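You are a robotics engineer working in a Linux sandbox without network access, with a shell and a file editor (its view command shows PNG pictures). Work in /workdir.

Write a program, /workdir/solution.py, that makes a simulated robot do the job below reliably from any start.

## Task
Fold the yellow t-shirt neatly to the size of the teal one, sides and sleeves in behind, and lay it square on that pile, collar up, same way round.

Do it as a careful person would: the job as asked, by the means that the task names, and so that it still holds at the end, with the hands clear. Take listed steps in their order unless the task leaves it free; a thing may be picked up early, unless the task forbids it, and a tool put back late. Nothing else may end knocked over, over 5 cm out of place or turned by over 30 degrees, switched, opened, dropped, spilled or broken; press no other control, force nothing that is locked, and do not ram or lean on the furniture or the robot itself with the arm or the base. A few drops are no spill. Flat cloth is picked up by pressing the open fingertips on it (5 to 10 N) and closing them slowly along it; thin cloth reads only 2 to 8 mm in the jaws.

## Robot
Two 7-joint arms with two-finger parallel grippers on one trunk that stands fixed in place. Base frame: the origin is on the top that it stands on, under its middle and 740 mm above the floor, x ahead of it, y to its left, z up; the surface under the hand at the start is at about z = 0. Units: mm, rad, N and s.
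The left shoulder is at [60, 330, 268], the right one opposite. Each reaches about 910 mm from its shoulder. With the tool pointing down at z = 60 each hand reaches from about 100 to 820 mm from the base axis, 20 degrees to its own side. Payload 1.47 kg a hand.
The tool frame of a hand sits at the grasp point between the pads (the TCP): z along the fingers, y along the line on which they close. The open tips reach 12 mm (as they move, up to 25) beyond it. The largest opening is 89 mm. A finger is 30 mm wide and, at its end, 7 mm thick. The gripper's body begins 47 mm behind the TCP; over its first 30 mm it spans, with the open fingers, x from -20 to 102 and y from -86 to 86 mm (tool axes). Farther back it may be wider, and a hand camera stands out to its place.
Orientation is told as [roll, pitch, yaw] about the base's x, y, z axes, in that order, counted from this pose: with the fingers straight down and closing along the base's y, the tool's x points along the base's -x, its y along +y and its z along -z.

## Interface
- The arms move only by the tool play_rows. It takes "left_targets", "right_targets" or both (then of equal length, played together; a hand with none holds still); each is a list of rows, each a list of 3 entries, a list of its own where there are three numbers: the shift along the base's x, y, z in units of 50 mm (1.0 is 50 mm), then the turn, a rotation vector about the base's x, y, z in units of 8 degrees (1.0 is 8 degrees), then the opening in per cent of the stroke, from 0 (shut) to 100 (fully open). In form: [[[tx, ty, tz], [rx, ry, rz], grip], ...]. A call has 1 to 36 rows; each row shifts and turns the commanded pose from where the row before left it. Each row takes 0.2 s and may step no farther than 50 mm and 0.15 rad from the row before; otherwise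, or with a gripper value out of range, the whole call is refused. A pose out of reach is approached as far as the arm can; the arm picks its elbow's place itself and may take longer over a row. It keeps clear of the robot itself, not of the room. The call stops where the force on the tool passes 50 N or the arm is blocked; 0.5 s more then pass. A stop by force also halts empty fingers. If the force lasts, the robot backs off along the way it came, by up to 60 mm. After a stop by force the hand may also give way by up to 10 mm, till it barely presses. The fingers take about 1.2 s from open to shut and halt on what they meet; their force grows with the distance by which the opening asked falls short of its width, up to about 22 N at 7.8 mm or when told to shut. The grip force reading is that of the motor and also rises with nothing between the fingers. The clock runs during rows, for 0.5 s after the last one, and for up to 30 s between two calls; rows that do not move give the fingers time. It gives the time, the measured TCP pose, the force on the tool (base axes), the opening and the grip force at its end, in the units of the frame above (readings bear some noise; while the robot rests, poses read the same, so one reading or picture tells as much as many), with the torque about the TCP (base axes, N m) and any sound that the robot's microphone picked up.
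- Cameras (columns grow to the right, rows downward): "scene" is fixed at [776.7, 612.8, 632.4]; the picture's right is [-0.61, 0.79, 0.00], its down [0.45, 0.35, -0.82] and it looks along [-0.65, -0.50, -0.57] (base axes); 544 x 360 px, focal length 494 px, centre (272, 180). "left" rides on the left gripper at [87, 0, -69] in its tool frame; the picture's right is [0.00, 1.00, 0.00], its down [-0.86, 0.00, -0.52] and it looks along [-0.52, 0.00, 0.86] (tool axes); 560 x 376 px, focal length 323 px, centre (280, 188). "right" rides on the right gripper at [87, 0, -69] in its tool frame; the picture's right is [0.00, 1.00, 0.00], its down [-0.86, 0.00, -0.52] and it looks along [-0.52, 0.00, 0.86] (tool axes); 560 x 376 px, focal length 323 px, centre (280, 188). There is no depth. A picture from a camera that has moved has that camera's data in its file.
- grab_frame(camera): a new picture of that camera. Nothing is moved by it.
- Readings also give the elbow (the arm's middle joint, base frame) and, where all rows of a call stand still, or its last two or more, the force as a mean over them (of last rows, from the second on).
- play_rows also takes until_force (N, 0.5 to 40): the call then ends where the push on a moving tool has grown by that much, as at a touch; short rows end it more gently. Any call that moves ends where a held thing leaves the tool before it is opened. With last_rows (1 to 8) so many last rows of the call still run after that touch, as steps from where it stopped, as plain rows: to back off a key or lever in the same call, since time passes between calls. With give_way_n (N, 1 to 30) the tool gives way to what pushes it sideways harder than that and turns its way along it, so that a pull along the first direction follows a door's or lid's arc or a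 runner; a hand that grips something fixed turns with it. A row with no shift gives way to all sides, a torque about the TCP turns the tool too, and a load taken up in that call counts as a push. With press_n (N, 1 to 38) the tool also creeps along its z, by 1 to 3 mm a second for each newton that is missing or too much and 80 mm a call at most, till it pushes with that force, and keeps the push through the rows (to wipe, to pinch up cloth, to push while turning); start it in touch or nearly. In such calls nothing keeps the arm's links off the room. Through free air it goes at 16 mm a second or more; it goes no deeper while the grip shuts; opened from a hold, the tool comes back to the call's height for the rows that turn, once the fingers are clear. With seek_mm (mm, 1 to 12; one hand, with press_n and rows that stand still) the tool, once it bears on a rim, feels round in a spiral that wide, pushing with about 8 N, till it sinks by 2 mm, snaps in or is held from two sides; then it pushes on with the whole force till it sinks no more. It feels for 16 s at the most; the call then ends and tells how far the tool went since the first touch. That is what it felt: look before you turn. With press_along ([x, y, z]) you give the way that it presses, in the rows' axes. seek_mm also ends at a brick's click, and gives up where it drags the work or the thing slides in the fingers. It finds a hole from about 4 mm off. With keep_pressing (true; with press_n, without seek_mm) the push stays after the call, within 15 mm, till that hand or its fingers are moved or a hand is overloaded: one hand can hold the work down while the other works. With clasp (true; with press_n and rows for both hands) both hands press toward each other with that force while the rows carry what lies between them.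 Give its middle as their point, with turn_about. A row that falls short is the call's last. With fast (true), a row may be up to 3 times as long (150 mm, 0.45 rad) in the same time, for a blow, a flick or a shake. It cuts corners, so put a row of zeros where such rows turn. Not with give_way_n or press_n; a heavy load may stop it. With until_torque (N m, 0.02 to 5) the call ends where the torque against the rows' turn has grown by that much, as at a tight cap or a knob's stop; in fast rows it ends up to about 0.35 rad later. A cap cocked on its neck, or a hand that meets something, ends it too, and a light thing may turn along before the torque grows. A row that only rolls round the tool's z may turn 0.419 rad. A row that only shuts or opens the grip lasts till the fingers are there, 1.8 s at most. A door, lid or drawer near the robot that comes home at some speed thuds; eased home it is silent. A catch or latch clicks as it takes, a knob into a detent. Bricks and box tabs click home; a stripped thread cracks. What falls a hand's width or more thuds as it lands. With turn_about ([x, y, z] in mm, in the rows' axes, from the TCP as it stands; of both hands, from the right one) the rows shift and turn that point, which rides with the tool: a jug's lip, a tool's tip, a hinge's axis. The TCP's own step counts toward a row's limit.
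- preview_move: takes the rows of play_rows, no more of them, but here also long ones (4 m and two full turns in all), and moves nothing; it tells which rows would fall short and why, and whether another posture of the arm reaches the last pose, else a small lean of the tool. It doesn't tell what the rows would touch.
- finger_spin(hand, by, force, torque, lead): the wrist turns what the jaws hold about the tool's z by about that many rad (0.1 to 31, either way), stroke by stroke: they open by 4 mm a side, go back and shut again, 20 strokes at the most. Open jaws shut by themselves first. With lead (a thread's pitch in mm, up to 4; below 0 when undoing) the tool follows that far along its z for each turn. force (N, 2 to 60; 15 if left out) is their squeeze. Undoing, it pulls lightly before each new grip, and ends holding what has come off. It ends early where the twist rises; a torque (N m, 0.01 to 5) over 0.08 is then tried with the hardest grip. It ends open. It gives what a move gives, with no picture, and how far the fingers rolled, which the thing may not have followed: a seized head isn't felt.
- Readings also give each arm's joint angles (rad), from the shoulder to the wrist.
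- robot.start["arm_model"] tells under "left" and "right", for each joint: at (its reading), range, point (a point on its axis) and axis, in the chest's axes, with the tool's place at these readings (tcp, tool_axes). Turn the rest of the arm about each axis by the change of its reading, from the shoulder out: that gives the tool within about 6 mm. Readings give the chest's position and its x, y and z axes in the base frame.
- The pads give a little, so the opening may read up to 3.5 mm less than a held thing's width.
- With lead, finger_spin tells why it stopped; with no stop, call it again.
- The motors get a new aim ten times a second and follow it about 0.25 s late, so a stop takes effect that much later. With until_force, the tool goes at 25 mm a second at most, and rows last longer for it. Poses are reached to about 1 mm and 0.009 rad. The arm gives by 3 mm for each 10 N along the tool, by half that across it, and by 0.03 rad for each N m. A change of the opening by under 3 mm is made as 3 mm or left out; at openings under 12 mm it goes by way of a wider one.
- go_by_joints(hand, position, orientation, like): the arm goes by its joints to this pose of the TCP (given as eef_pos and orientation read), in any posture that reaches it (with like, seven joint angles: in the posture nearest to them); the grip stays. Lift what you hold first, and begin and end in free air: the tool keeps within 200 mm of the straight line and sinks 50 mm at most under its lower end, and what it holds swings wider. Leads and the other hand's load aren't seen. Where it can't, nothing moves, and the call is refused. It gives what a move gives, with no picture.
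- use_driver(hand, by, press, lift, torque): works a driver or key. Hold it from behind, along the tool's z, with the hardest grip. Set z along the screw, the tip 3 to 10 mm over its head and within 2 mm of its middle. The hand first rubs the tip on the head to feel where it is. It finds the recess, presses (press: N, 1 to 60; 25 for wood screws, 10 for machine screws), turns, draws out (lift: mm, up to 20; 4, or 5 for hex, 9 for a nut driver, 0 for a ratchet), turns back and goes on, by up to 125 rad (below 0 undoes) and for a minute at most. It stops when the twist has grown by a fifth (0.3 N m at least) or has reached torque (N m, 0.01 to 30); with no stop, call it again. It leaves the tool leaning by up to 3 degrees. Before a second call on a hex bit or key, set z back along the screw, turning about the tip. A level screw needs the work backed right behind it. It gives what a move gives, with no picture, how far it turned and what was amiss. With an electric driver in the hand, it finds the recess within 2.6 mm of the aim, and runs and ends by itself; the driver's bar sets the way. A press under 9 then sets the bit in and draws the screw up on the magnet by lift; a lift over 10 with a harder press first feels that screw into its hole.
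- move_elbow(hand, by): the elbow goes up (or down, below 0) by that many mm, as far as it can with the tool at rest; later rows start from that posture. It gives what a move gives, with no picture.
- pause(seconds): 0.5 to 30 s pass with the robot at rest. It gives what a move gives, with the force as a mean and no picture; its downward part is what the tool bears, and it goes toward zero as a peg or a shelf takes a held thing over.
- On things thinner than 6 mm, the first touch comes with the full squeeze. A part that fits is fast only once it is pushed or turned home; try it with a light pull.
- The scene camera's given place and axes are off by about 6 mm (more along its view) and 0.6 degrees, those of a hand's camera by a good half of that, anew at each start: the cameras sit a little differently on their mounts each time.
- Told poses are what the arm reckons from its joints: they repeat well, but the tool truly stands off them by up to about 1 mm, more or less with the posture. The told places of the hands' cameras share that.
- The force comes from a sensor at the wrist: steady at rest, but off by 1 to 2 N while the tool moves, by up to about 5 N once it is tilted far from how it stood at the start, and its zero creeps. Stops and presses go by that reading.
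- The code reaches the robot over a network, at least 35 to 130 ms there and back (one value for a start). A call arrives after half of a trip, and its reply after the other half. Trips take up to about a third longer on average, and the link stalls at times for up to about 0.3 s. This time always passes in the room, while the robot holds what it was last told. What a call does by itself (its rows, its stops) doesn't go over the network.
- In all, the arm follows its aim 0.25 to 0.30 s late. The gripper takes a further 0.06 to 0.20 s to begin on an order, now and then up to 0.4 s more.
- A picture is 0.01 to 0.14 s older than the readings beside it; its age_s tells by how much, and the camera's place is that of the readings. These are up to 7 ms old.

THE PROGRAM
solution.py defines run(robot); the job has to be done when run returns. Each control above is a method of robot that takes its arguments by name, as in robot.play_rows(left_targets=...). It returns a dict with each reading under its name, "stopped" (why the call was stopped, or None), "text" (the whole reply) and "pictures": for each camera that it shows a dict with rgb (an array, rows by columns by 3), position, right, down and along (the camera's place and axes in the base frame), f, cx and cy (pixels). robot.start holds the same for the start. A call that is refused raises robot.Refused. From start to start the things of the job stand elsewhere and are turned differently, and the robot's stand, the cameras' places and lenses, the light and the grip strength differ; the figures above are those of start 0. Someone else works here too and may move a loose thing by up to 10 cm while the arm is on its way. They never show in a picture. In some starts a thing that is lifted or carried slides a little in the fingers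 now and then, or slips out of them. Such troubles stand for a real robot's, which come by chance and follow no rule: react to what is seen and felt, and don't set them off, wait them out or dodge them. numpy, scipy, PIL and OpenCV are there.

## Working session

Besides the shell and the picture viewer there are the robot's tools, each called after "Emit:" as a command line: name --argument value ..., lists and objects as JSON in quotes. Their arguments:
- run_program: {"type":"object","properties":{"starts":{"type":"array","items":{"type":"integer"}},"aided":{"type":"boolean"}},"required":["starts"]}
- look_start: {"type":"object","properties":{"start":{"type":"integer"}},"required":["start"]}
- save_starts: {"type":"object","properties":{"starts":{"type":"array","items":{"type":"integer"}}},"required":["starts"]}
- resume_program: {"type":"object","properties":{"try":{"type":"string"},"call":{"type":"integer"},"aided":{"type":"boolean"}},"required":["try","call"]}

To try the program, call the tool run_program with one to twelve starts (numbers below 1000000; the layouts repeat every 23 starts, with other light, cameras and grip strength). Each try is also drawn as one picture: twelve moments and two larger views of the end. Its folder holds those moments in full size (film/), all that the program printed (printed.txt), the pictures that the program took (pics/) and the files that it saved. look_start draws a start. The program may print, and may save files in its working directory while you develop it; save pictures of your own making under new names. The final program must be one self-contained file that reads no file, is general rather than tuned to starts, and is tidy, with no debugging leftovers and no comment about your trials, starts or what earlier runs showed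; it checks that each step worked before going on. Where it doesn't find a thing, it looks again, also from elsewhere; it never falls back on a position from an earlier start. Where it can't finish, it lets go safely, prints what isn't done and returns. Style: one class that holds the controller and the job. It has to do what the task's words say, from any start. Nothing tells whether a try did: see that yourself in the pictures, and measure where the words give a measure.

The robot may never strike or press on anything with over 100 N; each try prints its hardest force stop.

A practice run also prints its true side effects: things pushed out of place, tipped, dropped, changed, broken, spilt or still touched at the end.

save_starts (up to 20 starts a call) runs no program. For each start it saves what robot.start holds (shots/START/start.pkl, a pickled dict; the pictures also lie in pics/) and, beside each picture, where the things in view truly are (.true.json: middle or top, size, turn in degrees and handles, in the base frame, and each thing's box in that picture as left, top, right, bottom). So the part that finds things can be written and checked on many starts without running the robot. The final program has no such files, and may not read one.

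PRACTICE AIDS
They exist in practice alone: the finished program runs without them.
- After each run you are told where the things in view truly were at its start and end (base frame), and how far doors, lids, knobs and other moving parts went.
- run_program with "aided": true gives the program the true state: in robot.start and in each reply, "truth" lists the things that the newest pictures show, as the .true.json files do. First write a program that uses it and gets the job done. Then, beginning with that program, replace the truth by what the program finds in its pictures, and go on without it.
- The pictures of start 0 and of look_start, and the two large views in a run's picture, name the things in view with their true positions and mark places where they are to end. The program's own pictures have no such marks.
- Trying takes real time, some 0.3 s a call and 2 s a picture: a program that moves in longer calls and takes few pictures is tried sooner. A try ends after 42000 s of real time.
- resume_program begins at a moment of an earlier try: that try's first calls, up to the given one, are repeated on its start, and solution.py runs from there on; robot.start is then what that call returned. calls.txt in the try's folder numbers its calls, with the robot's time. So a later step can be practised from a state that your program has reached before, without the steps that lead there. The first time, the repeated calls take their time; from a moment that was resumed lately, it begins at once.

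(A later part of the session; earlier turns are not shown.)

```bash
cd /workdir && sed -n 900,1470p main.py
```

```text
        ends = frame.origin + line * (span - spare) / 2 * np.array([1, -1])
        for run_up in np.arange(length + 90, length - 40, -10):
            if min(self.reach(h, end - way * run_up, 780) for h, end in zip(HANDS, ends)) > 15 and \
                    (run_up < length + 20 or not self.brushing(frame, drape[-2:] + 1j * (length - run_up))):
                break
        now, paths, closings = [self.jaw(grasps[h]) for h in HANDS], {}, {}
        lifts = [(self.between(now, ends - way * run_up, share), (length + 85) * rise)
                 for share, rise in ((0, 0.3), (0.12, 0.9), (0.55, 1), (1, 1))]
        for k, hand in enumerate(HANDS):
            touch = ends[k] - way * (run_up - 10)
            paths[hand] = [Pose(pair[k], height) for pair, height in lifts]
            paths[hand] += [Pose(touch, length - 20), Pose(touch + way * (length - 90), 70.0), Pose(ends[k] - way * 25, 22.0), Pose(ends[k], 7.0)]
            closings[hand] = [1j * (pair[0] - pair[1]) for pair, _ in lifts] + [way] * 2 + [way + SIDE[hand] * line] * 2
        plan = self.plan_take(grasps, paths, closings, slack=1.5)
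        if plan is None:
            return False
        self.take(plan, 11.0, 8.0)
        paths = plan.carry
        if spare:
            self.move({h: path[:4] for h, path in paths.items()})
            self.move({h: [Pose(path[3].at + SIDE[h] * line * spare * 0.8)] for h, path in paths.items()}, until_force=2.5)
            gain = (abs(self.pose("left").at - self.pose("right").at) - (span - spare) - 8) / 2
            paths = {h: [p._replace(at=p.at + SIDE[h] * line * gain) for p in path[4:]] for h, path in paths.items()}
        self.move(paths)
        self.ends, self.spot = [self.pose(h).at for h in HANDS], frame.world(-0.5j * length)
        self.release({h: way * 30 for h in HANDS})
        return True

    def pairings(self, pair):
        """The ways to give two grasps to the two hands that look possible."""
        ways = [dict(zip(HANDS, pair[::order])) for order in (1, -1)]
        return [grasps for grasps in ways if self.by_both(*(g.edge for g in grasps.values())) > -50]

    def lay_by_tips(self, pairs, drape, cost_of):
        """Lay the shirt out taut by whichever of some pairs of grasps suits the arms best."""
        lays = [lay for a, b in pairs for grasps in self.pairings((a, b))
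                for lay in self.plan_lay(grasps, abs(a.edge - b.edge) - 30, drape, cost_of)]
        return any(self.lay_out(lay, 40.0) for lay in sorted(lays, key=lambda lay: lay.cost + 0.2 * lay.span)[:6])

    def end_grasp(self, end, out):
        """A grasp at the tip of the cloth that lies furthest out near where a hand let go."""
        near = self.view.rim[np.abs(self.view.rim - end) < 75]
        return self.tip_grasp(near[np.argmax(along(near, out))]) if len(near) else None

    def landmark(self, frame, corner, ends):
        """A grasp at a corner of the pattern, if that corner shows or was let go last."""
        expected = frame.world(corner)
        for end in ends:
            if abs(end - expected) < (95 if corner.imag > ARMPIT.imag else 140):
                return self.end_grasp(end, unit(end - np.mean(ends)) + 0.6 * unit(expected - frame.world(230j)))
        for place, out, _ in sorted(corners(self.view.rim), key=lambda c: abs(c[0] - expected)):
            if abs(place - expected) < (32 if corner.imag > ARMPIT.imag else 55) and self.on_table(place) > 8:
                return Grasp(place, out, *self.CORNER_GRASP)
        return None

    def neighbours(self, ends):
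        """Pairs of grasps: the tip that hung lowest between two ends, with either of those ends."""
        rim = self.view.rim
        apex = self.tip_grasp(rim[np.argmax(np.abs(across(rim - ends[0], unit(ends[1] - ends[0]))))])
        grasps = [self.end_grasp(end, unit(end - np.mean(ends)) + 0.6 * unit(end - apex.edge)) for end in ends]
        return [(apex, grasp) for grasp in grasps if grasp and abs(grasp.edge - apex.edge) > 230]

    def front_shows(self, frame):
        w = frame.local(GRID[self.view.ink])
        return ((np.abs(w.real) < 90) & (np.abs(w.imag - 170) < 75)).sum() * CELL ** 2 > 250

    def lay_by_hem(self, hems, frame, front_up):
        """Lay the shirt out by its hem corners: face down for folding, or so that the hands can swap corners."""
        span, lays = 2 * (HEM.real - 0.7 * (self.CORNER_GRASP[0] - FINGER)) + 4, []
        for grasps in self.pairings(hems):
            down = np.sign(along(grasps["left"].edge - grasps["right"].edge, frame.turn)) * (-1 if front_up else 1)
            flat = self.plan_lay(grasps, span, HEM_DRAPE, lambda lay: self.folding_cost(Frame(lay.world(1j * HEM_DRAPE[-1].imag), lay.turn)))
            lays += [lay for lay in flat if lay.side == down]
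            if min(lay.cost for lay in lays) > flat[0].cost + 50:
                for side in (1, -1):
                    swaps = self.plan_lay(grasps, span, HEM_DRAPE, lambda lay: self.swap_cost(lay, side), [side])
                    lays += [lay._replace(cost=lay.cost + flat[0].cost + 10 + 120 * self.swaps, swap=True) for lay in swaps]
        for lay in sorted(lays, key=lambda lay: lay.cost)[:6]:
            if self.lay_out(lay):
                self.swaps += lay.swap
                return True
        return False

    def swap_cost(self, lay, side):
        body = [lay.world(u - 1j * v) for u in (-150, 0, 150) for v in (100, 250)]
        return 3 * short(self.by_both(lay.world(-side * 160), lay.world(side * 160)), 25) + \
            sum(0.2 * short(self.clear(z), 10) + 0.1 * short(self.on_table(z), 10) for z in body)

    def lay_by_length(self, end):
        """Take a drawn-out shirt by its two ends, or draw it out again by its tail if it is short."""
        rim = self.view.rim
        tail = rim[np.argmax(np.abs(rim - end))]
        head = rim[np.argmax(np.abs(rim - tail) - np.abs(rim - end) / 2)]
        pair = self.tip_grasp(tail), self.tip_grasp(head)
        self.draws += 1
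        self.note("drawn", score=abs(head - tail), ends=[head, tail])
        if abs(head - tail) > 490 - 25 * self.draws and self.lay_by_tips([pair], DIAGONAL_DRAPE, self.triangle_cost):
            self.draws = self.lays = self.swaps = 0
        else:
            self.open_out([pair[0]])

    def spread(self):
        """Take the shirt one step nearer to lying flat and face down; True if it does and can be folded there."""
        ends, self.ends = self.ends, []
        if len(ends) == 1:
            return self.lay_by_length(ends[0])
        score, frame = self.recognise(ends)
        known = score > 330
        hems, sleeves = ([known and self.landmark(frame, flank(w, s), ends) for s in (1, -1)] for w in (HEM, SLEEVE))
        front_up = known and self.front_shows(frame)
        misfit, self.frame = self.match(frame, []) if known else (np.inf, None)
        self.note("spread", score=score, hems=[bool(g) for g in hems], sleeves=[bool(g) for g in sleeves], front=front_up, misfit=misfit, frame=frame, ends=ends)
        if misfit < 20 + 3 * (self.lays + self.restarts) and not front_up and self.foldable():
            return True
        self.lays += 1
        if self.lays > 6 or not (all(hems) and self.lays != 4 and self.lay_by_hem(hems, frame, front_up) or
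                                 all(sleeves) and self.lay_by_tips([sleeves], SLEEVE_DRAPE, self.hem_cost) or
                                 all(hems) and self.lay_by_hem(hems, frame, front_up) or
                                 ends and self.lay_by_tips(self.neighbours(ends), SIDE_DRAPE, self.hem_cost)):
            self.restarts += bool(ends)
            self.lays = self.swaps = 0
            self.open_out([g for g in hems + sleeves if g] + self.tips()[self.restarts % 3:])
        return False

    # ------------------------------------------------------------------ folding

    def plan_flip(self, moves, level, arc):
        """A plan to carry each grasp over in an arc so that its edge lands on a goal, or None."""
        for hands in sorted(itertools.permutations(HANDS, len(moves)),
                            key=lambda hs: -min(self.pinchable(h, z) for h, (g, goal) in zip(hs, moves) for z in (g.edge, goal))):
            grasps, paths = {}, {}
            for hand, (grasp, goal) in sorted(zip(hands, moves)):
                start = self.jaw(grasp)
                end = goal - unit(goal - start) * (grasp.depth - FINGER)
                grasps[hand] = grasp
                paths[hand] = [Pose(start + (end - start) * share, level + arc * abs(end - start) * rise)
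                               for share, rise in ((0.04, 0.3), (0.22, 0.8), (0.5, 1), (0.78, 0.75), (0.96, 0.25), (1, 0))]
            if len(moves) == 2 and min(self.apart(a.at, b.at) for a, b in zip(*paths.values())) < -15 or \
                    max(abs(self.jaw(grasp) - self.base[h]) for h, grasp in grasps.items()) > 770:
                continue
            plan = self.plan_take(grasps, paths, {h: [grasps[h].out] * 6 for h in hands}, slack=0.25)
            if plan:
                return plan
        return None

    def flip(self, plan, thickness):
        if plan is None:
            raise Hitch("the fold is out of reach")
        errors = self.take(plan, thickness, 12.0)
        self.move({h: [p._replace(at=p.at + errors[h]) for p in path] for h, path in plan.carry.items()}, step=30.0)
        self.release({h: -grasp.out * (grasp.depth + 12) for h, grasp in plan.grasps.items()})

    def outermost(self, side, low, high):
        """The point of the rim furthest out to one side between two levels of the shirt."""
        w = self.frame.local(self.view.rim)
        w = w[(w.imag > low) & (w.imag < high)]
        if not len(w):
            raise Hitch("the shirt has lost its shape")
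        return w[np.argmax(side * w.real)]

    def edge_grasp(self, edge, out, sizes):
        """A grasp at a place on the shirt's rim, deeper after each miss."""
        return Grasp(self.frame.world(edge), out * self.frame.turn, *(size + 5 * self.retry for size in sizes))

    def side_moves(self, side):
        """Grasps at the sleeve and at the hem on one side, each with the place where its edge is to land."""
        crease, moves = side * (self.size.real / 2 + self.ALLOW), []
        for low, high, extra in ((105, 135, 8), (HEM.imag - 38, HEM.imag - 30, 0)):
            edge = self.outermost(side, low, high)
            edge -= side * min(short(self.on_table(self.frame.world(edge)), 24) * 1.5, side * edge.real - 150) * (side * edge.real > 150)
            moves.append((self.edge_grasp(edge, side, np.add(self.SIDE_GRASP, extra)), self.frame.world(2 * crease - edge.conjugate())))
        return moves

    def half_moves(self, places):
        """Grasps at the hem, at the given places across it, that fold the shirt to the pile's length."""
        w, crease = self.frame.local(self.view.rim), self.size.imag + self.HALF_ALLOW
        edges = [u + 1j * w[np.abs(w.real - u) < 8].imag.max() for u in places]
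        return [(self.edge_grasp(edge, 1j, self.HEM_GRASP), self.frame.world(edge.conjugate() + 2j * crease)) for edge in edges]

    def foldable(self):
        """Whether both sleeves lie outside the body and two hands can make all the folds where the shirt lies."""
        if min(side * self.outermost(side, 105, 190).real for side in (1, -1)) < 180 - 5 * self.lays or \
                any(self.frame.off(frame) < 15 for frame in self.unfit):
            return False
        flips = [self.side_moves(1), self.side_moves(-1), self.half_moves(np.array([1, -1]) * (self.size.real / 2 - 20))]
        if all(self.plan_flip(moves, 13.0, self.ARC) for moves in flips):
            return True
        self.unfit.append(self.frame)
        return False

    def fold_side(self, side):
        moves = self.side_moves(side)
        plan = self.plan_flip(moves, 13.0, self.ARC)
        if not plan:
            self.flip(self.plan_flip(moves[:1], 13.0, self.ARC), 6.0)
            self.look(self.frame.world(220j))
            self.note("sleeve", frame=self.frame)
            self.park()
            plan = self.plan_flip([(self.side_moves(side)[1][0], moves[1][1])], 11.0, self.ARC)
        self.flip(plan, 6.0)

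    def fold_half(self):
        """Fold the lower half over the upper one."""
        sides = np.array([self.outermost(side, HEM.imag - 45, HEM.imag - 25).real for side in (1, -1)])
        plans = (self.plan_flip(self.half_moves(sides - np.array([inset, -inset])), 20.0, self.HALF_ARC) for inset in (20, 14, 26))
        self.flip(next(filter(None, plans), None), 11.0)
        self.spot = self.frame.world(115j)

    # ------------------------------------------------------------------ stacking

    def pile_room(self):
        """Map of how far each place is from what the sliding pile must not run into or off."""
        room = np.minimum(self.on_table(GRID) + 30, self.off_feet(GRID))
        for back in self.edges[0][0] * 1j ** np.arange(4):
            if back.real < -0.3:
                room = np.minimum(room, max(along(base, back) for base in self.base.values()) + 90 - along(GRID, back))
        if not self.stacked:
            room = np.minimum(room, CELL * (distance_transform_edt(~self.view.cloth) - distance_transform_edt(self.view.cloth)))
        return room

    def pile_margin(self, room, pile):
        rim = trace(np.array([self.size, -self.size.conjugate(), -self.size, self.size.conjugate()]) / 2, 26.0)
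        return np.min([room[cells(pile.world(w))] for w in rim], axis=0)

    def pusher(self, shift, angle):
        """Which way and where two fingertips push the pile for a motion, in its own axes, and how unsure that is."""
        way = 1j ** np.rint(np.angle(shift) / (np.pi / 2))
        depth, width = (np.abs(along(self.size, direction)) / 2 for direction in (way, 1j * way))
        forward = np.maximum(along(shift, way), 1.0)
        slant = across(shift, way) / forward
        centre = -depth * slant - self.GYRATION ** 2 * angle / forward
        offset = np.clip(centre, 80 - width, width - 80)
        return way, way * (1j * offset - depth), short(26 - np.abs(centre - offset)) + 100 * short(0.37 - np.abs(slant))

    def leg_cost(self, room, start, goal, caution):
        """Cost of moving the pile in one go, for either hand: pressed on from above, or pushed once it is loaded."""
        shift, angle = start.motion_to(goal)
        frames = [start.advanced(shift * share, angle * share) for share in np.linspace(0, 1, 8)]
        margins = np.array([self.pile_margin(room, frame) for frame in frames[1:]])
        cost = 8 + 0.02 * np.abs(shift) + 4 * np.abs(angle) + np.mean(4 * short(margins, 4) + 0.3 * short(margins, 22), axis=0)
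        places = [frame.origin for frame in frames]
        if self.stacked:
            way, contact, doubt = self.pusher(shift, angle)
            places = [frames[0].world(contact - 50 * way)] + [frame.world(contact - 10 * way) for frame in frames]
            cameras = [frame.world(contact - 130 * way) for frame in frames]
< truncated lines 246-302 >
...ve(flight)
        self.move({h: [path[0]._replace(height=height) for height in (20.0, 4.0)] + path for h, path in paths.items()}, step=28.0)
        self.pile = frames.pick(-1)
        return True

    def slide(self, shift, angle, hand=None, pushers=None):
        """Move the pile by a steady motion and measure it afresh; False if the arms cannot."""
        shares = np.linspace(0, 1, int(abs(shift) / 55 + abs(angle) / 0.26) + 2)
        frames, self.touched = self.pile.advanced(shift * shares, angle * shares), True
        self.park()
        if pushers:
            done = self.push_pile(frames, pushers, 3.0)
        elif self.stacked:
            done = self.push_pile(frames, {hand: self.pusher(shift, angle)[:2]})
        else:
            done = self.drag_pile(hand, frames)
        if done:
            self.find_pile()
        return done

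    def move_pile(self, goal, good_enough):
        """Slide the pile towards a goal, looking after each leg, until it lies well enough or gets no nearer."""
        costs = [np.inf] * 2
        while len(costs) < 10 and not good_enough():
            cost, legs = self.plan_legs(self.pile_room(), goal)
            if cost > costs[-2] - 3 and not self.stacked or not any(self.slide(*self.pile.motion_to(via), hand) for hand, via in legs):
                break
            costs.append(cost)

    def place_pile(self, cost_of, spare):
        """Slide the pile to where it is of most use, unless it lies nearly as well as that."""
        if cost_of(self.pile) <= spare:
            return
        room, places, anchor = self.pile_room(), self.placements(20, 800), self.pile if self.stacked else self.home
        places = places.pick(self.pile_margin(room, places) > 14)
        cost = cost_of(places) + 0.03 * np.abs(places.origin - anchor.origin) + 14 * np.abs(np.angle(places.turn / anchor.turn))
        cost += 0.5 * short(self.pile_margin(room, places), 30)
        if cost_of(self.pile) <= cost_of(places.pick(cost.argmin())) + spare:
            return
        goals = best_few(cost, places, 4) + best_few(cost + self.leg_cost(room, self.pile, places, 2.0).min(axis=0), places, 2)
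        effort, k = min((cost[k] + self.plan_legs(room, places.pick(k))[0], k) for k in goals)
        if effort < cost_of(self.pile) + 25:
            self.move_pile(places.pick(k), lambda: cost_of(self.pile) < cost_of(places.pick(k)) + spare)

    def spinning_cost(self, pile):
        """How badly a pile would lie for being turned between both hands."""
        return sum(short(70 - np.abs(np.abs(pile.origin - base) - 495)) for base in self.base.values()) + \
            2 * short(self.on_table(pile.origin), 135) + short(self.off_feet(pile.origin), 250)

    def spin_pile(self, angle):
        """Turn the loaded pile on the spot between both hands, by as much of an angle as they can; False if by none."""
        for part in np.arange(angle + 0.08 * np.sign(angle), 0.3 * np.sign(angle), -0.25 * np.sign(angle)):
            frames, options = self.pile.advanced(0j, np.linspace(0, part, 7)), []
            for way in 1j ** np.arange(4):
                contact = -way * complex(abs(along(self.size, way)) / 2, np.sign(angle) * (abs(across(self.size, way)) / 2 - 95))
                options.append((self.apart(frames.world(1.1 * contact), frames.world(-1.1 * contact)).min(), way, contact))
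            margin, way, contact = max(options, key=lambda option: option[0])
            if margin > 0 and self.slide(0j, part, pushers={"left": (way, contact), "right": (-way, -contact)}):
                return True
        return False

    def bring_home(self):
        """Put the pile back where it stood, the way round it stood."""
        for spare in (30, 30, 5, 5) * self.stacked * self.SPIN:
            if abs(self.pile.turn - self.home.turn) > 0.5:
                self.place_pile(self.spinning_cost, spare)
                self.spin_pile(np.angle(self.home.turn / self.pile.turn))
        self.move_pile(self.home, lambda: self.pile.off(self.home) < 28)
        if not self.at_home():
            raise Hitch("the pile is not back in its place")

    def at_home(self):
        return abs(self.pile.origin - self.home.origin) < 30 and abs(self.pile.turn - self.home.turn) < 0.35

    def parking_cost(self, pile):
        """How much a pile would be in the way of spreading the shirt."""
        zone = (np.arange(120, 701, 58)[:, None] + 1j * np.arange(-360, 361, 60)).ravel()
        zone = zone[(self.on_table(zone) > 0) & (np.abs(zone - 250) < 470)]
        return sum(0.2 * short(np.abs(z - pile.origin), 210) for z in zone)

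    def packet_grasps(self):
        """The grasps at the two corners of the folded shirt's lower end, the length that hangs from them and its whole length."""
        frame, (depth, gap) = self.frame, self.PACKET_GRASP
        w = frame.local(self.view.rim)
        sides = np.array([self.outermost(side, 70, 190).real for side in (1, -1)])
        places = sides - (self.INSET - 3 * self.retry) * np.array([1, -1])
        edges = [w[np.abs(w.real - u) < 12].imag.max() for u in places]
        inset = min(edges) - depth
        grasps = [Grasp(frame.world(u + 1j * edge), 1j * frame.turn, edge - inset, min(gap - depth + edge - inset, 86))
                  for u, edge in zip(places, edges)]
        crease = w[np.abs(w.real - sides.mean()) < 40].imag.max()
        collar = w.imag.min() if self.on_table(frame.origin) > 0 else crease - self.size.imag
        return grasps, inset + FINGER - collar, crease - collar

    def landing(self, pile, grasps, hang, length):
        """The way the hands go as they lay the folded shirt on a pile, and where each of them starts and ends."""
        way, line = 1j * pile.turn, (self.jaw(grasps[0]) - self.jaw(grasps[1])) * -pile.turn / self.frame.turn
        ends = [pile.origin + way * (hang - length / 2) + side * line / 2 for side in (1, -1)]
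        return way, [end - way * (hang + self.DRAG) for end in ends], ends

    def stacking_cost(self, pile):
        """How badly a pile would lie for taking the folded shirt."""
        grasps, hang, length = self.packet_grasps()
        now, swing = [self.jaw(g) for g in grasps], np.angle(-pile.turn / self.frame.turn)
        _, starts, ends = self.landing(pile, grasps, hang, length)
        order = 1 if self.by_both(*now) > self.by_both(*now[::-1]) else -1
        cost = 3 * np.abs(swing) + 100 * short(self.SWING - np.abs(swing)) + 0.02 * np.abs(np.mean(starts, axis=0) - np.mean(now))
        for (left, right), far in ((starts[::order], 680), (ends[::order], 690)):
            cost += 2 * (pinch_cost(self.reach("left", left, far)) + pinch_cost(self.reach("right", right, far))) + self.abreast_cost(left, right)
        cost += (np.abs(pile.turn - self.home.turn) > 0.5) * (6 + np.minimum(0.1 * self.spinning_cost(pile), 12))
        return cost + sum(3 * short(np.abs(g.edge + 25 * g.out - pile.origin), 170) for g in grasps)

    def plan_stack(self):
        """A plan to lift the folded shirt by two corners and lay it on the pile the other way up, or None."""
        pair, hang, length = self.packet_grasps()
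        way, starts, ends = self.landing(self.pile, pair, hang, length)
        out, now, top = pair[0].out, [self.jaw(g) for g in pair], PILE_TOP + hang
        order = max((1, -1), key=lambda order: self.by_both(*now[::order]))
        paths, closings, peeled = {}, {}, np.array(now) - out * self.PEEL
        middle, line = peeled.mean(), (now[0] - now[1]) / 2
        turns = np.exp(1j * np.angle(way / -out) * np.array([0.5, 1]))
        for hand, k in zip(HANDS, (0, 1)[::order]):
            aloft = [middle + (np.mean(starts) - middle) * share + (1 - 2 * k) * line * turn for share, turn in zip((0.5, 1), turns)]
            paths[hand] = [Pose(now[k] - out * 12, 60.0), Pose(peeled[k], hang - 10), Pose(aloft[0], top + 25), Pose(aloft[1], top + 25),
                           Pose(starts[k] + way * 8, top - 5), Pose(ends[k] - way * (30 + self.DRAG), PILE_TOP + self.DROP + 50),
                           Pose(ends[k] - way * 8, PILE_TOP + self.DROP + 12), Pose(ends[k], PILE_TOP + self.DROP)]
            closings[hand] = [out, out, out * turns[0]] + [way] * 5
        return self.plan_take(dict(zip(HANDS, pair[::order])), paths, closings, 0.25, self.TILT)

    def stack(self):
        """Bring the pile to where both hands reach it, if it is not there, and lay the folded shirt on it."""
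        for spare in (25, 5):
            self.place_pile(self.stacking_cost, spare)
            self.park()
            plan = self.plan_stack()
            if plan:
                break
        else:
            raise Hitch("the pile cannot be reached")
        self.take(plan, 22.0, self.PACKET_TRUST)
        self.move({h: path[:4] for h, path in plan.carry.items()}, step=35.0, dwell=3)
        self.move({h: path[4:] for h, path in plan.carry.items()}, step=25.0)
        self.stacked, self.seat, self.spot = True, None, self.pile.origin
        self.release({h: 1j * self.pile.turn * (g.depth + 10) * self.PACKET_WIPE for h, g in plan.grasps.items()})

    # ------------------------------------------------------------------ the job

    def shape(self, folds):
        """Outline of the shirt after the given folds: 1 and -1 for its sides, 0 for its lower half."""
        edge = self.size.real / 2
        folded = np.r_[HALF[:3], edge + 27j, edge + 1j * (self.size.imag if 0 in folds else HEM.imag)]
        right, left = (folded if side in folds else HALF for side in (1, -1))
        return np.r_[right, -left[:0:-1].conj()]

    def match(self, guess, folds):
        """Fit the outline due after the given folds to the shirt; gives the worst misfit and the frame.

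        Sleeves that are still to be folded and the very corners of the hem may lie as they like.
        """
        shape, rim = self.shape(folds), self.view.rim
        rim, due = rim[self.on_table(rim) > 6], trace(shape, 4.0)
        middle = guess.world(shape.mean()) + GRID[self.view.cloth].mean() - GRID[paint(guess.world(shape))].mean()

        def counts(frame, z):
            w = frame.local(z)
            free = (np.abs(w.real) > 145) & (np.abs(w.imag - 115) < 115) & (np.abs(w.real) < 270) & ~np.isin(np.sign(w.real), folds)
            return z[~free & (np.abs(np.abs(w.real) + 1j * w.imag - HEM) > 25) & (self.on_table(z) > 14)]

        fits = []
        for turn in guess.turn * np.exp(1j * np.array([0, -0.3, 0.3])):
            frame = register(rim, shape, Frame(middle - turn * shape.mean(), turn), (40, 30, 20, 16, 14, 14))[0]
            pairs = (counts(frame, frame.world(due)), rim), (counts(frame, rim), frame.world(due))
            fits.append((max(cKDTree(xy(b)).query(xy(a))[0].max() for a, b in pairs), frame))
        return min(fits, key=lambda fit: fit[0])

    def note(self, what, **facts):
        pass

    def flaw(self, top):
        """By how much the shirt on the pile misses the pile's edges or size, or its print the middle."""
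        w, half = xy(self.pile.local(top.rim)), xy(self.size) / 2
        low, high = w.min(axis=0) + half, w.max(axis=0) - half
        printed = self.pile.local(top.printed.mean())
        self.note("pile", low=low, high=high, printed=printed, size=top.size, turn=np.degrees(np.angle(top.frame.turn / self.pile.turn)),
                  fill=paint(top.rim).sum() * CELL ** 2 / top.size.real / top.size.imag, frame=self.pile)
        return max(np.abs([low, high, high - low]).max(), abs(printed.real), 30 - printed.imag)

    def finish(self):
        """Check the shirt on the pile and take the pile back to its place; False if the shirt has to be folded anew."""
        if self.seat is None:
            top = self.top_shirt(self.pile.origin)
            self.neat = top is not None and self.flaw(top) < self.FLAW
            if top is None or not self.neat and self.refolds < self.REFOLDS:
                self.stacked, self.folds, self.refolds = False, [], self.refolds + 1
                return False
            self.seat = top.frame.motion_to(self.pile)
        else:
            self.find_pile()
        self.bring_home()
        return True

    def inspect(self):
        """Look where the pile and the shirt are and which folds the shirt has."""
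        self.track_pile()
        if self.spot is None:
            self.survey()
        level = 3.0 + len(self.folds) ** 2 + PILE_TOP * (self.off_pile(self.spot) < 0)
        view = self.look(self.spot, level, 330.0 if 0 in self.folds else 500.0)
        if view.rim is None:
            self.spot = None
            raise Hitch("the shirt is not where it was")
        self.spot = GRID[view.cloth].mean()
        self.park()
        if self.folds:
            fits = [(*self.match(self.frame, folds), folds) for folds in (self.folds, self.folds[:-1])]
            misfit, self.frame, self.folds = min(fits, key=lambda fit: fit[0])
            self.note("fold", folds=self.folds, misfit=misfit, frame=self.frame, box=np.ptp(xy(self.frame.local(view.rim)), axis=0))
            if misfit > self.MISFIT:
                self.folds = []

    def step(self):
        """Do the next thing that the shirt needs; True once it is on the pile and the pile in its place."""
        if self.stacked:
            return self.finish()
        self.inspect()
        if not self.folds and self.off_pile(GRID[self.view.cloth]).min() > -25:
            before = self.pile
            self.place_pile(self.parking_cost, 20)
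            if self.pile.off(before) > 15:
                self.look(self.spot)
                self.park()
        if not (self.folds or self.spread()):
            self.attempts, self.retry = [], 0
            return False
        self.retry = self.attempts.count(len(self.folds))
        self.attempts.append(len(self.folds))
        if self.retry > 2:
            self.folds, self.unfit = [], self.unfit + [self.frame]
        elif 0 in self.folds:
            self.stack()
        elif len(self.folds) == 2:
            self.folds.append(0)
            self.fold_half()
        else:
            self.folds.append(-self.folds[0] if self.folds else 1)
            self.fold_side(self.folds[-1])
        return False

    def run(self):
        for _ in range(self.STEPS):
            try:
                if self.step():
                    self.park()
                    print("The yellow shirt lies folded on the pile." if self.neat else "Not done: the yellow shirt is on the pile, but not neatly.")
                    return
            except Hitch as hitch:
                print(f"Trying again: {hitch}.")
                self.note("hitch " + str(hitch))
                self.let_go()
        with contextlib.suppress(Hitch):
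            if self.pile and not self.stacked:
                self.bring_home()
        self.let_go()
        print("Not done: the pile is not back in its place." if self.stacked else "Not done: the yellow shirt does not lie folded on the pile.")


def run(robot):
    ShirtFolder(robot).run()
```

```bash
cd /workdir && sed -n 1140,1205p main.py; cat mi.sh; ls; cat devtail.py | head -120
```

```text
        places = [frame.origin for frame in frames]
        if self.stacked:
            way, contact, doubt = self.pusher(shift, angle)
            places = [frames[0].world(contact - 50 * way)] + [frame.world(contact - 10 * way) for frame in frames]
            cameras = [frame.world(contact - 130 * way) for frame in frames]
            cost = cost + caution * np.minimum(doubt, 150) * (1 + np.abs(shift) / 150)
            cost += short(np.min([self.off_feet(z) for z in places + cameras], axis=0), 60)
            twists = [[np.angle(-way * frame.turn / (z - self.base[hand])) for z, frame in zip(places[1:], frames)] for hand in HANDS]
            cost = cost + np.minimum(300 * short(2.75 - np.abs(np.unwrap(twists, axis=1)).max(axis=1)), 80)
        reach = np.array([np.min([self.reach(hand, z, 720 if self.stacked else 740) for z in places], axis=0) for hand in HANDS])
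        return cost + 0.5 * short(reach, 10) + 3 * short(reach, -25)

    def plan_legs(self, room, goal):
        """Cost of the best way of one or two legs to a goal for the pile, and a few first legs with their hands."""
        way, length, slant, bend = (a.ravel() for a in np.meshgrid(1j ** np.arange(4), np.geomspace(12, 600, 26), *[np.linspace(-1, 1, 9)] * 2))
        if self.stacked:
            vias = self.pile.advanced(way * length * (1 + 0.36j * slant), bend * length / 260)
        else:
            vias = self.pile.advanced(way * length * np.exp(0.7j * slant), 2.4 * bend)
        vias = Frame(np.r_[goal.origin, vias.origin], np.r_[goal.turn, vias.turn])
        rest = np.minimum(0.8 * self.leg_cost(room, vias, goal, 0.5).min(axis=0) + 2, 0.6 * vias.off(goal))
        cost = self.leg_cost(room, self.pile, vias, 2.0) + rest + 100 * (rest > 25) * (vias.off(self.pile) < 60)
        legs = sorted((cost[h, k], h, k) for h in range(2) for k in best_few(cost[h], vias, 8))
        return cost.min(), [(HANDS[h], vias.pick(k)) for _, h, k in legs[:12]]

    def drag_pile(self, hand, frames):
        """Press on the pile and lead it through some frames; False if the arm cannot."""
        outs = frames.origin - self.base[hand]
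        far = np.abs(outs).argmax()
        places = frames.world(-unit(outs[far]) / frames.turn[far] * np.clip(abs(outs[far]) - 690, 0, 35))
        bearings = np.unwrap(self.bearing(hand, places))
        twists = np.unwrap(np.angle(frames.turn)) - bearings
        path = [Pose(at, PILE_TOP - 12, yaw, 0j, STROKE) for at, yaw in zip(places, bearings + twists - (twists.max() + twists.min()) / 2)]
        flight = self.approach({hand: path[0]._replace(height=HOVER + 15)}, {hand: path})
        if flight is None:
            return False
        self.move(flight)
        self.raise_elbow(hand)
        self.move({hand: [Pose(height=PILE_TOP - 8, lean=0j)]}, step=25.0)
        self.press([hand], self.SLIDE_PRESS)
        if self.pose(hand).height < PILE_TOP / 4:
            raise Hitch("the pile is not where it was")
        self.move({hand: [p._replace(height=None) for p in path[1:]]}, step=30.0, dwell=1, press_n=self.SLIDE_PRESS)
        self.pile = frames.pick(np.abs(places - self.pose(hand).at).argmin())
        self.move({hand: [Pose(height=HOVER + 25)]})
        return True

    def push_pile(self, frames, pushers, slack=0.0):
        """Push the pile at its foot through some frames, each hand the way and at the place given; False if the arms cannot."""
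        paths, steps = {}, frames.pick([0, *range(len(frames.origin)), -1])
        for hand, (way, contact) in pushers.items():
            places = steps.world(contact - way * np.r_[46, np.full(len(frames.origin), 9 + slack), 38])
            bearings, yaws = self.bearing(hand, places), np.unwrap(np.angle(-way * steps.turn))
            yaws += nearest(yaws.mean(), bearings.mean()) - yaws.mean()
            if np.abs(yaws - bearings).max() > 2.97:
                return False
            path = [Pose(at, self.PUSH_HEIGHT, yaw, self.PUSH_LEAN * way * turn, STROKE) for at, yaw, turn in zip(places, yaws, steps.turn)]
            paths[hand] = path + [path[-1]._replace(height=HOVER + 35)]
        flight = self.approach({h: path[0]._replace(height=HOVER + 35) for h, path in paths.items()}, paths)
        if flight is None:
            return False
        self.move(flight)
        self.move({h: [path[0]._replace(height=height) for height in (20.0, 4.0)] + path for h, path in paths.items()}, step=28.0)
        self.pile = frames.pick(-1)
        return True

#!/bin/bash
export OMP_NUM_THREADS=1 OPENBLAS_NUM_THREADS=1
cat /workdir/main.py /workdir/devtail.py > /workdir/dev.py; cd /workdir/sim && python3 ideal.py "$@" 2>&1 | cut -c1-${W:-300}
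base.py
dev.py
devtail.py
ed.py
exp.py
m.sh
main.py
main_008.py
main_010.py
main_014.py
main_015.py
main_016.py
main_v0.py
mi.sh
mk.py
mm.sh
mock0.py
mon.log
mon.sh
mosaic.py
pics
pk.py
reach.json
runs
sheet.py
shots
sim
solution.py
start0
t009.py
t011.py
t012.py
t016.py
t_fold.py
t_rec.py
t_rec2.py
t_room.py
t_stack.py
t_table.py
view
viz.py


# ---------------------------------------------------------------- development only
import os, sys, time, traceback
VARIANT = {}


class Spy:
    q = {}
    teal = None
    white = None

    def __init__(self, robot, log):
        self.robot, self.log, self.start, self.Refused, self.t0, self.truth, self.n = robot, log, robot.start, robot.Refused, time.time(), None, 0

    def __getattr__(self, name):
        def call(**kw):
            self.n += 1
            who = "/".join(f.name for f in traceback.extract_stack()[-7:-1] if f.name not in ("run", "play", "move", "<module>", "_one", "<dictcomp>", "<listcomp>"))[-50:]
            try:
                r = getattr(self.robot, name)(**kw)
            except self.Refused as e:
                self.log(f"  #{self.n} {name} {who} REFUSED {e}")
                raise
            for t in r.get("truth") or []:
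                if "yellow" in t["name"]:
                    self.truth = {k: v for k, v in t.items() if k not in ("box", "name")}
                elif "teal" in t["name"]:
                    self.teal = (t["centre"], t["yaw"])
                elif "white" in t["name"]:
                    self.white = (t["centre"], t["yaw"])
            if name == "go_by_joints":
                self.log(f"  #{self.n} [{time.time() - self.t0:.0f}|{r['time']:.1f}] joints {kw['hand']} {np.round(self.q.get(kw['hand'], 0), 1).tolist()} -> {np.round(r[kw['hand'] + '_joint angles'], 1).tolist()} {r['stopped']}")
            elif name == "preview_move":
                if "fall short" in r["text"]:
                    self.log(f"  #{self.n} preview {who}: {r['text'][:200]}")
            elif name != "grab_frame":
                rows = len(kw.get("left_targets") or kw.get("right_targets") or [])
                hands = [h for h in HANDS if h + "_targets" in kw]
                self.log(f"  #{self.n} [{time.time() - self.t0:.0f}|{r['time']:.1f}] {who} n={rows} " + " ".join(
                    f"{h[0].upper()}{np.round(r[h + '_eef_pos']).astype(int).tolist()} F{np.round(r[h + '_contact_force']).astype(int).tolist()} w{r[h + '_gripper_width']}/{r[h + '_grasp_force']:.0f}" for h in hands)
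                    + (" STOP " + r["stopped"][:110] if r["stopped"] else "") + (" TEXT " + r["text"][:330].replace("\n", " ") if "short" in r["text"] or "ended" in r["text"] else ""))
                self.text = r["text"]
            self.q = {h: r.get(h + '_joint angles', 0) for h in HANDS} if 'left_joint angles' in r else self.q
            return r
        return call


class Dev(ShirtFolder):
    count = 0
    CAP = 12500
    shots = []

    def picture(self, hand, level=0.0):
        self.last = super().picture(hand, level)
        return self.last

    def interpret(self, pictures):
        view = super().interpret(pictures)
        self.shots = [(v, p) for v, p in self.shots if v is self.view] + [(view, pictures)]
        return view

    def snap(self, tag):
        shot = self.robot.grab_frame(camera="scene")["pictures"]["scene"]
        cv2.imwrite(f"scene{self.robot.n:03d}_{tag}.jpg", np.asarray(shot["rgb"], np.uint8)[..., ::-1], [1, 92])

    def move(self, paths, *a, **k):
        if time.time() - self.robot.t0 > self.CAP:
            raise TimeoutError
        n = len(next(iter(paths.values())))
        part = 2 if self.holding and 0 in self.folds and getattr(self, "carrying", False) else n
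        for i in range(0, n, part):
            super().move({h: p[i:i + part] for h, p in paths.items()}, *a, **(k if i + part >= n else {**k, "dwell": 0}))
            if self.holding:
                self.snap("held")

    def release(self, tabs):
        super().release(tabs)
        self.snap("free")

    def stack(self):
        self.carrying = True
        super().stack()
        self.carrying = False

    def plan_stack(self):
        plan = super().plan_stack()
        self.log("  stackplan", plan and {h: [(complex(np.round(p.at)), round(float(p.height)), p.lean and round(abs(p.lean), 2)) for p in path] for h, path in plan.carry.items()},
                 "hang/length", np.round(self.packet_grasps()[1:]), "truth", self.robot.truth)
        return plan

    def plan_legs(self, room, goal):
        t = time.time()
        cost, legs = super().plan_legs(room, goal)
        show = lambda f: f"{np.round(f.origin)}/{np.degrees(np.angle(-f.turn)):.0f}"
        self.log(f"  legs {show(self.pile)} -> {show(goal)} cost {cost:.0f} via {legs[0][0]} {show(legs[0][1])} {time.time() - t:.1f}s")
        return cost, legs

    def sight(self, hand, spot, level):
        return super().sight(hand, spot, level)

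    def find_pile(self):
        found = super().find_pile()
        self.log(f"  pile {np.round(self.pile.origin)} yaw {np.degrees(np.angle(-self.pile.turn)):.0f} size {np.round(self.size)} true {self.robot.teal} white {self.robot.white} found {found}")
        return found

    def survey(self):
        at = super().survey()
        self.log(f"  edges {[(round(np.degrees(np.angle(n))), float(d)) for n, d in self.edges]}")
        return at

    def top_shirt(self, at):
        top = super().top_shirt(at)
        if self.stacked:
            self.view = self.shots[-1][0]
            t = self.robot.truth
            if t and self.robot.teal:
                f = Frame(complex(*self.robot.teal[0][:2]), -np.exp(1j * np.radians(self.robot.teal[1])))
                L = lambda p: complex(np.round(f.local(complex(*p[:2]))))
                self.log("TRUTH corners", [L(p) for p in t["corners"]], "own", [(L(p), p[2]) for p in t["own_corners"]], "neck", L(t["neck"]), t["neck"][2], "top", t["top_z"], "open", t["lies_open"])
```

```bash
cd /workdir; wc -l mock*.py 2>/dev/null
```

```text
28 mock0.py
```

```bash
cd /workdir && cat sim/ideal.py; sed -n 120,200p devtail.py
```

```text
"""Mock without cloth physics: each pick-and-place gives its ideal result. Tests planning and job logic only."""
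import mock, numpy as np, sys, cv2
from mock import HANDS
Base = mock.Mock
class Ideal(Base):
    miss = 0.0
    def __init__(s, *a, miss=0.0, noise=1.0, **k):
        s.grip = {}; s.top = 0; s.loaded = False; s.miss = miss; s.noise = noise; s.ops = ''; s.real = 0
        Base.__init__(s, *a, **k); s.c.step = lambda: None; s.awake = 0
        c = s.c; s.Z = c.X[:, 0] + 1j * c.X[:, 1]; s.H = c.X[:, 2].copy(); s.M = c.uv[:, 0] + 1j * c.uv[:, 1]; c.X[:, :2] += 1e5
    def under(s, h, tip): return []
    def tip(s, h): t = s.p[h] + s.R[h][:, 2] * 24; return complex(*t[:2]), t[2]
    def tick(s, kw):
        old = (complex(*s.pile), s.pyaw); w0 = dict(s.w); stop = Base.tick(s, kw); s.awake = 0
        if s.loaded: s.Z = (s.Z - old[0]) * np.exp(1j * (s.pyaw - old[1])) + complex(*s.pile)
        elif old[0] != complex(*s.pile) and 'bump' not in s.warn:
            d = (s.Z - complex(*s.pile)) / np.exp(1j * s.pyaw)
            if ((abs(d.real) < 88) & (abs(d.imag) < 108)).any(): s.warn.append('bump')
        for h in HANDS:
            at, z = s.tip(h)
            if h not in s.grip and kw.get('press_n') and w0[h] > 0 == s.w[h] and np.abs(s.Z - at).min() < 18 and s.rng.random() >= s.miss:
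                near = np.nonzero(np.abs(s.Z - at) < 45)[0]; k = near[np.argmax(np.abs(s.M[near] - 230j))]
                s.grip[h] = (at, k); s.top = 0; s.path = []
        if s.grip:
            s.top = max([s.top] + [s.tip(h)[1] for h in s.grip]); s.path.append(np.mean([s.tip(h)[0] for h in s.grip]))
            if len(s.grip) == 2 and s.top > 330:
                (a, i), (b, j) = s.grip['left'], s.grip['right']; d = s.p['left'] - s.p['right']
                F = max(np.linalg.norm(d) - abs(s.M[i] - s.M[j]) + 45, 0) * .35; d /= np.linalg.norm(d); s.force['left'] -= d * F; s.force['right'] += d * F
            if any(s.g[h] > 10 for h in s.grip): s.settle(); s.grip = {}
        return stop
    def settle(s):
        n = lambda k: k * s.noise * complex(*s.rng.normal(0, 1, 2))
        a = np.array([g[0] for g in s.grip.values()]); K = [g[1] for g in s.grip.values()]; b = np.array([s.tip(h)[0] for h in s.grip])
        if s.top < 45: s.ops += 'x'; return
        P = np.array(s.path); far = np.nonzero(np.abs(P - P[-1]) > 60)[0]; way = P[-1] - P[far[-1]] if len(far) else 1; way /= abs(way); s.loaded = False
        if s.top < 190:
            s.ops += 'f'; m = (a + b) / 2; out = (a - b).mean(); line = m[1] - m[0] if len(m) == 2 else 1j * out; line /= abs(line); line *= -np.sign((out / line).imag) * -1
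            w = (s.Z - m[0] - n(3)) / line; k = w.imag > 0; t = s.H.max(); s.Z = np.where(k, s.Z - 2j * w.imag * line, s.Z); s.H = np.where(k, 2 * t + 2 - s.H, s.H); s.H = 2 + (s.H - 2) * min(1, 20 / s.H.max())
        elif len(K) == 2 and s.top < 330:
            s.ops += 'S'; w = (s.Z - a.mean()) / (a[0] - a[1]) * abs(a[0] - a[1]); s.Z = b.mean() + n(3) + w.conj() * (b[0] - b[1]) / abs(b[0] - b[1]); s.H = 44 + s.H.max() - s.H; s.loaded = True
        elif len(K) == 1:
            s.ops += 'd'; ax = s.M[K[0]] - s.M.mean(); w = (s.M - s.M[K[0]]) / (ax / abs(ax)); w = -np.abs(w) * .95 + 1j * w.imag * .33 * s.rng.choice([-1, 1])
            s.Z = b[0] + way * (w + 22); s.H = 4 + s.rng.uniform(0, 8, len(w))
        else:
            s.ops += 'L'; m = s.M[K]; w = (s.M - m.mean()) / (m[0] - m[1]) * abs(m[0] - m[1]); line = (b[0] - b[1]) / abs(b[0] - b[1]); fwd = np.sign((way / line).imag)
            v = w.imag * np.sign(w.imag.mean()); over = (v < 0) * s.rng.choice([-1, 1]) * 2.5
            s.Z = b.mean() + line * (w.real - 1j * fwd * (np.abs(v) - 15)) * np.exp(.02j * n(1).real) + n(4); s.H = 5 + over
    def reply(s, stop):
        r = Base.reply(s, stop)
        for h in s.grip: r[h + '_gripper_width'] = 3.0
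        return r
    def shown(s, f, *a):
        c = s.c; c.X[:, 0], c.X[:, 1], c.X[:, 2] = s.Z.real, s.Z.imag, s.H
        try: return f(s, *a)
        finally: c.X[:, :2] += 1e5
    def render(s, *a): return s.shown(Base.render, *a)
    def verdict(s):
        ok, v = s.shown(Base.verdict); v['ops'] = s.ops; s.warn = [w for w in s.warn if w != 'joints']; return ok, v
mock.Mock = Ideal
if __name__ == '__main__':
    from multiprocessing import Pool
    cv2.setNumThreads(1); kw = eval('dict(' + (sys.argv[2] if len(sys.argv) > 2 else '') + ')'); kw['film'] = False
    with Pool(2) as p:
        for line in p.imap_unordered(mock._one, [(s, kw) for s in eval(sys.argv[1])]): print(line, flush=True)
                self.log("TRUTH corners", [L(p) for p in t["corners"]], "own", [(L(p), p[2]) for p in t["own_corners"]], "neck", L(t["neck"]), t["neck"][2], "top", t["top_z"], "open", t["lies_open"])
        return top

    def take(self, plan, *a):
        errors = super().take(plan, *a)
        self.log("  took", {h: (complex(np.round(errors[h] / g.out)), round(abs(g.edge - self.base[h])), round(float(g.depth))) for h, g in plan.grasps.items()})
        return errors

    def push_pile(self, *a):
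        done = super().push_pile(*a)
        self.log('  push', done, list(a[1]), np.round(a[0].origin[[0, -1]]), np.round(np.degrees(np.angle(-a[0].turn[[0, -1]]))))
        if done:
            self.snap("pushed")
        return done

    def lay_out(self, p, *a):
        self.log(f"  plan span {p.span:.0f} cost {p.cost:.0f} at {p.frame.origin} way {np.degrees(np.angle(1j * p.frame.turn)):.0f} side {p.side} swap {p.swap}")
        return super().lay_out(p, *a)

    def note(self, what, **facts):
        self.count += 1
        frame = facts.pop("frame", None)
        self.log(f"NOTE {self.count} {what} " + " ".join(f"{k}={np.round(np.array(v) * 1.0, 2).tolist() if v is not None and not isinstance(v, str) else v}" for k, v in facts.items())
                 + (f" at {np.round(frame.origin)} {np.degrees(np.angle(1j * frame.turn)):.0f}" if frame else "") + (f"\n  truth {self.robot.truth}" if self.robot.truth else ""))
        view = self.view
        if view is None or view.rim is None:
            return
        self.pictures = next(p for v, p in self.shots if v is view)
        im = (sum(p[0] * p[1][..., None] for p in self.pictures) / np.maximum(sum(1 * p[1] for p in self.pictures), 1)[..., None]).clip(0, 255).astype(np.uint8)
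        np.savez_compressed(f"view{self.count:02d}.npz", rgb=im * morph(view.cloth, cv2.MORPH_DILATE, 80)[..., None], seen=view.seen, cloth=view.cloth, ink=view.ink, rim=view.rim, ends=np.array(facts.get("ends") or []),
                            edges=np.array(self.edges), pile=np.array([*self.pile, self.size]))
        r, c = cells(view.rim.mean())
        im = cv2.resize(im, None, fx=2, fy=2, interpolation=cv2.INTER_CUBIC)
        def dots(z, colour, size=0):
            for i, j in zip(*cells(z)):
                cv2.circle(im, (2 * int(j), 2 * int(i)), size, colour, -1)
        dots(view.rim, (255, 255, 255))
        if frame and what != "pile":
            dots(frame.world(trace(PATTERN, 8.0)), (0, 0, 255), 1)
        if facts.get("ends"):
            dots(np.array(facts["ends"]), (255, 0, 255), 4)
        im = np.pad(im, ((320, 320), (320, 320), (0, 0)))[2 * r:2 * r + 640, 2 * c:2 * c + 640].copy()
        cv2.putText(im, f"{self.count} {what} {facts.get('score', 0):.0f}", (5, 25), 0, 0.9, (255, 0, 0), 2)
        cv2.imwrite(f"note{self.count:02d}.png", im[..., ::-1])


def run(robot):
    file = open("log.txt", "w")
    log = lambda *a: print(*a, file=file, flush=True)
    job = Dev(Spy(robot, log))
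    job.log = log
    start = int(os.getcwd().split("start")[-1].split("_")[0])
    for k, v in VARIANT.get(start, VARIANT.get("all", {})).items():
        setattr(job, k, v)
        log("variant", k, v)
    try:
        job.run()
    except Exception as e:
        log(traceback.format_exc())
        job.note("end")
        print("EXC", repr(e)[:100])
```

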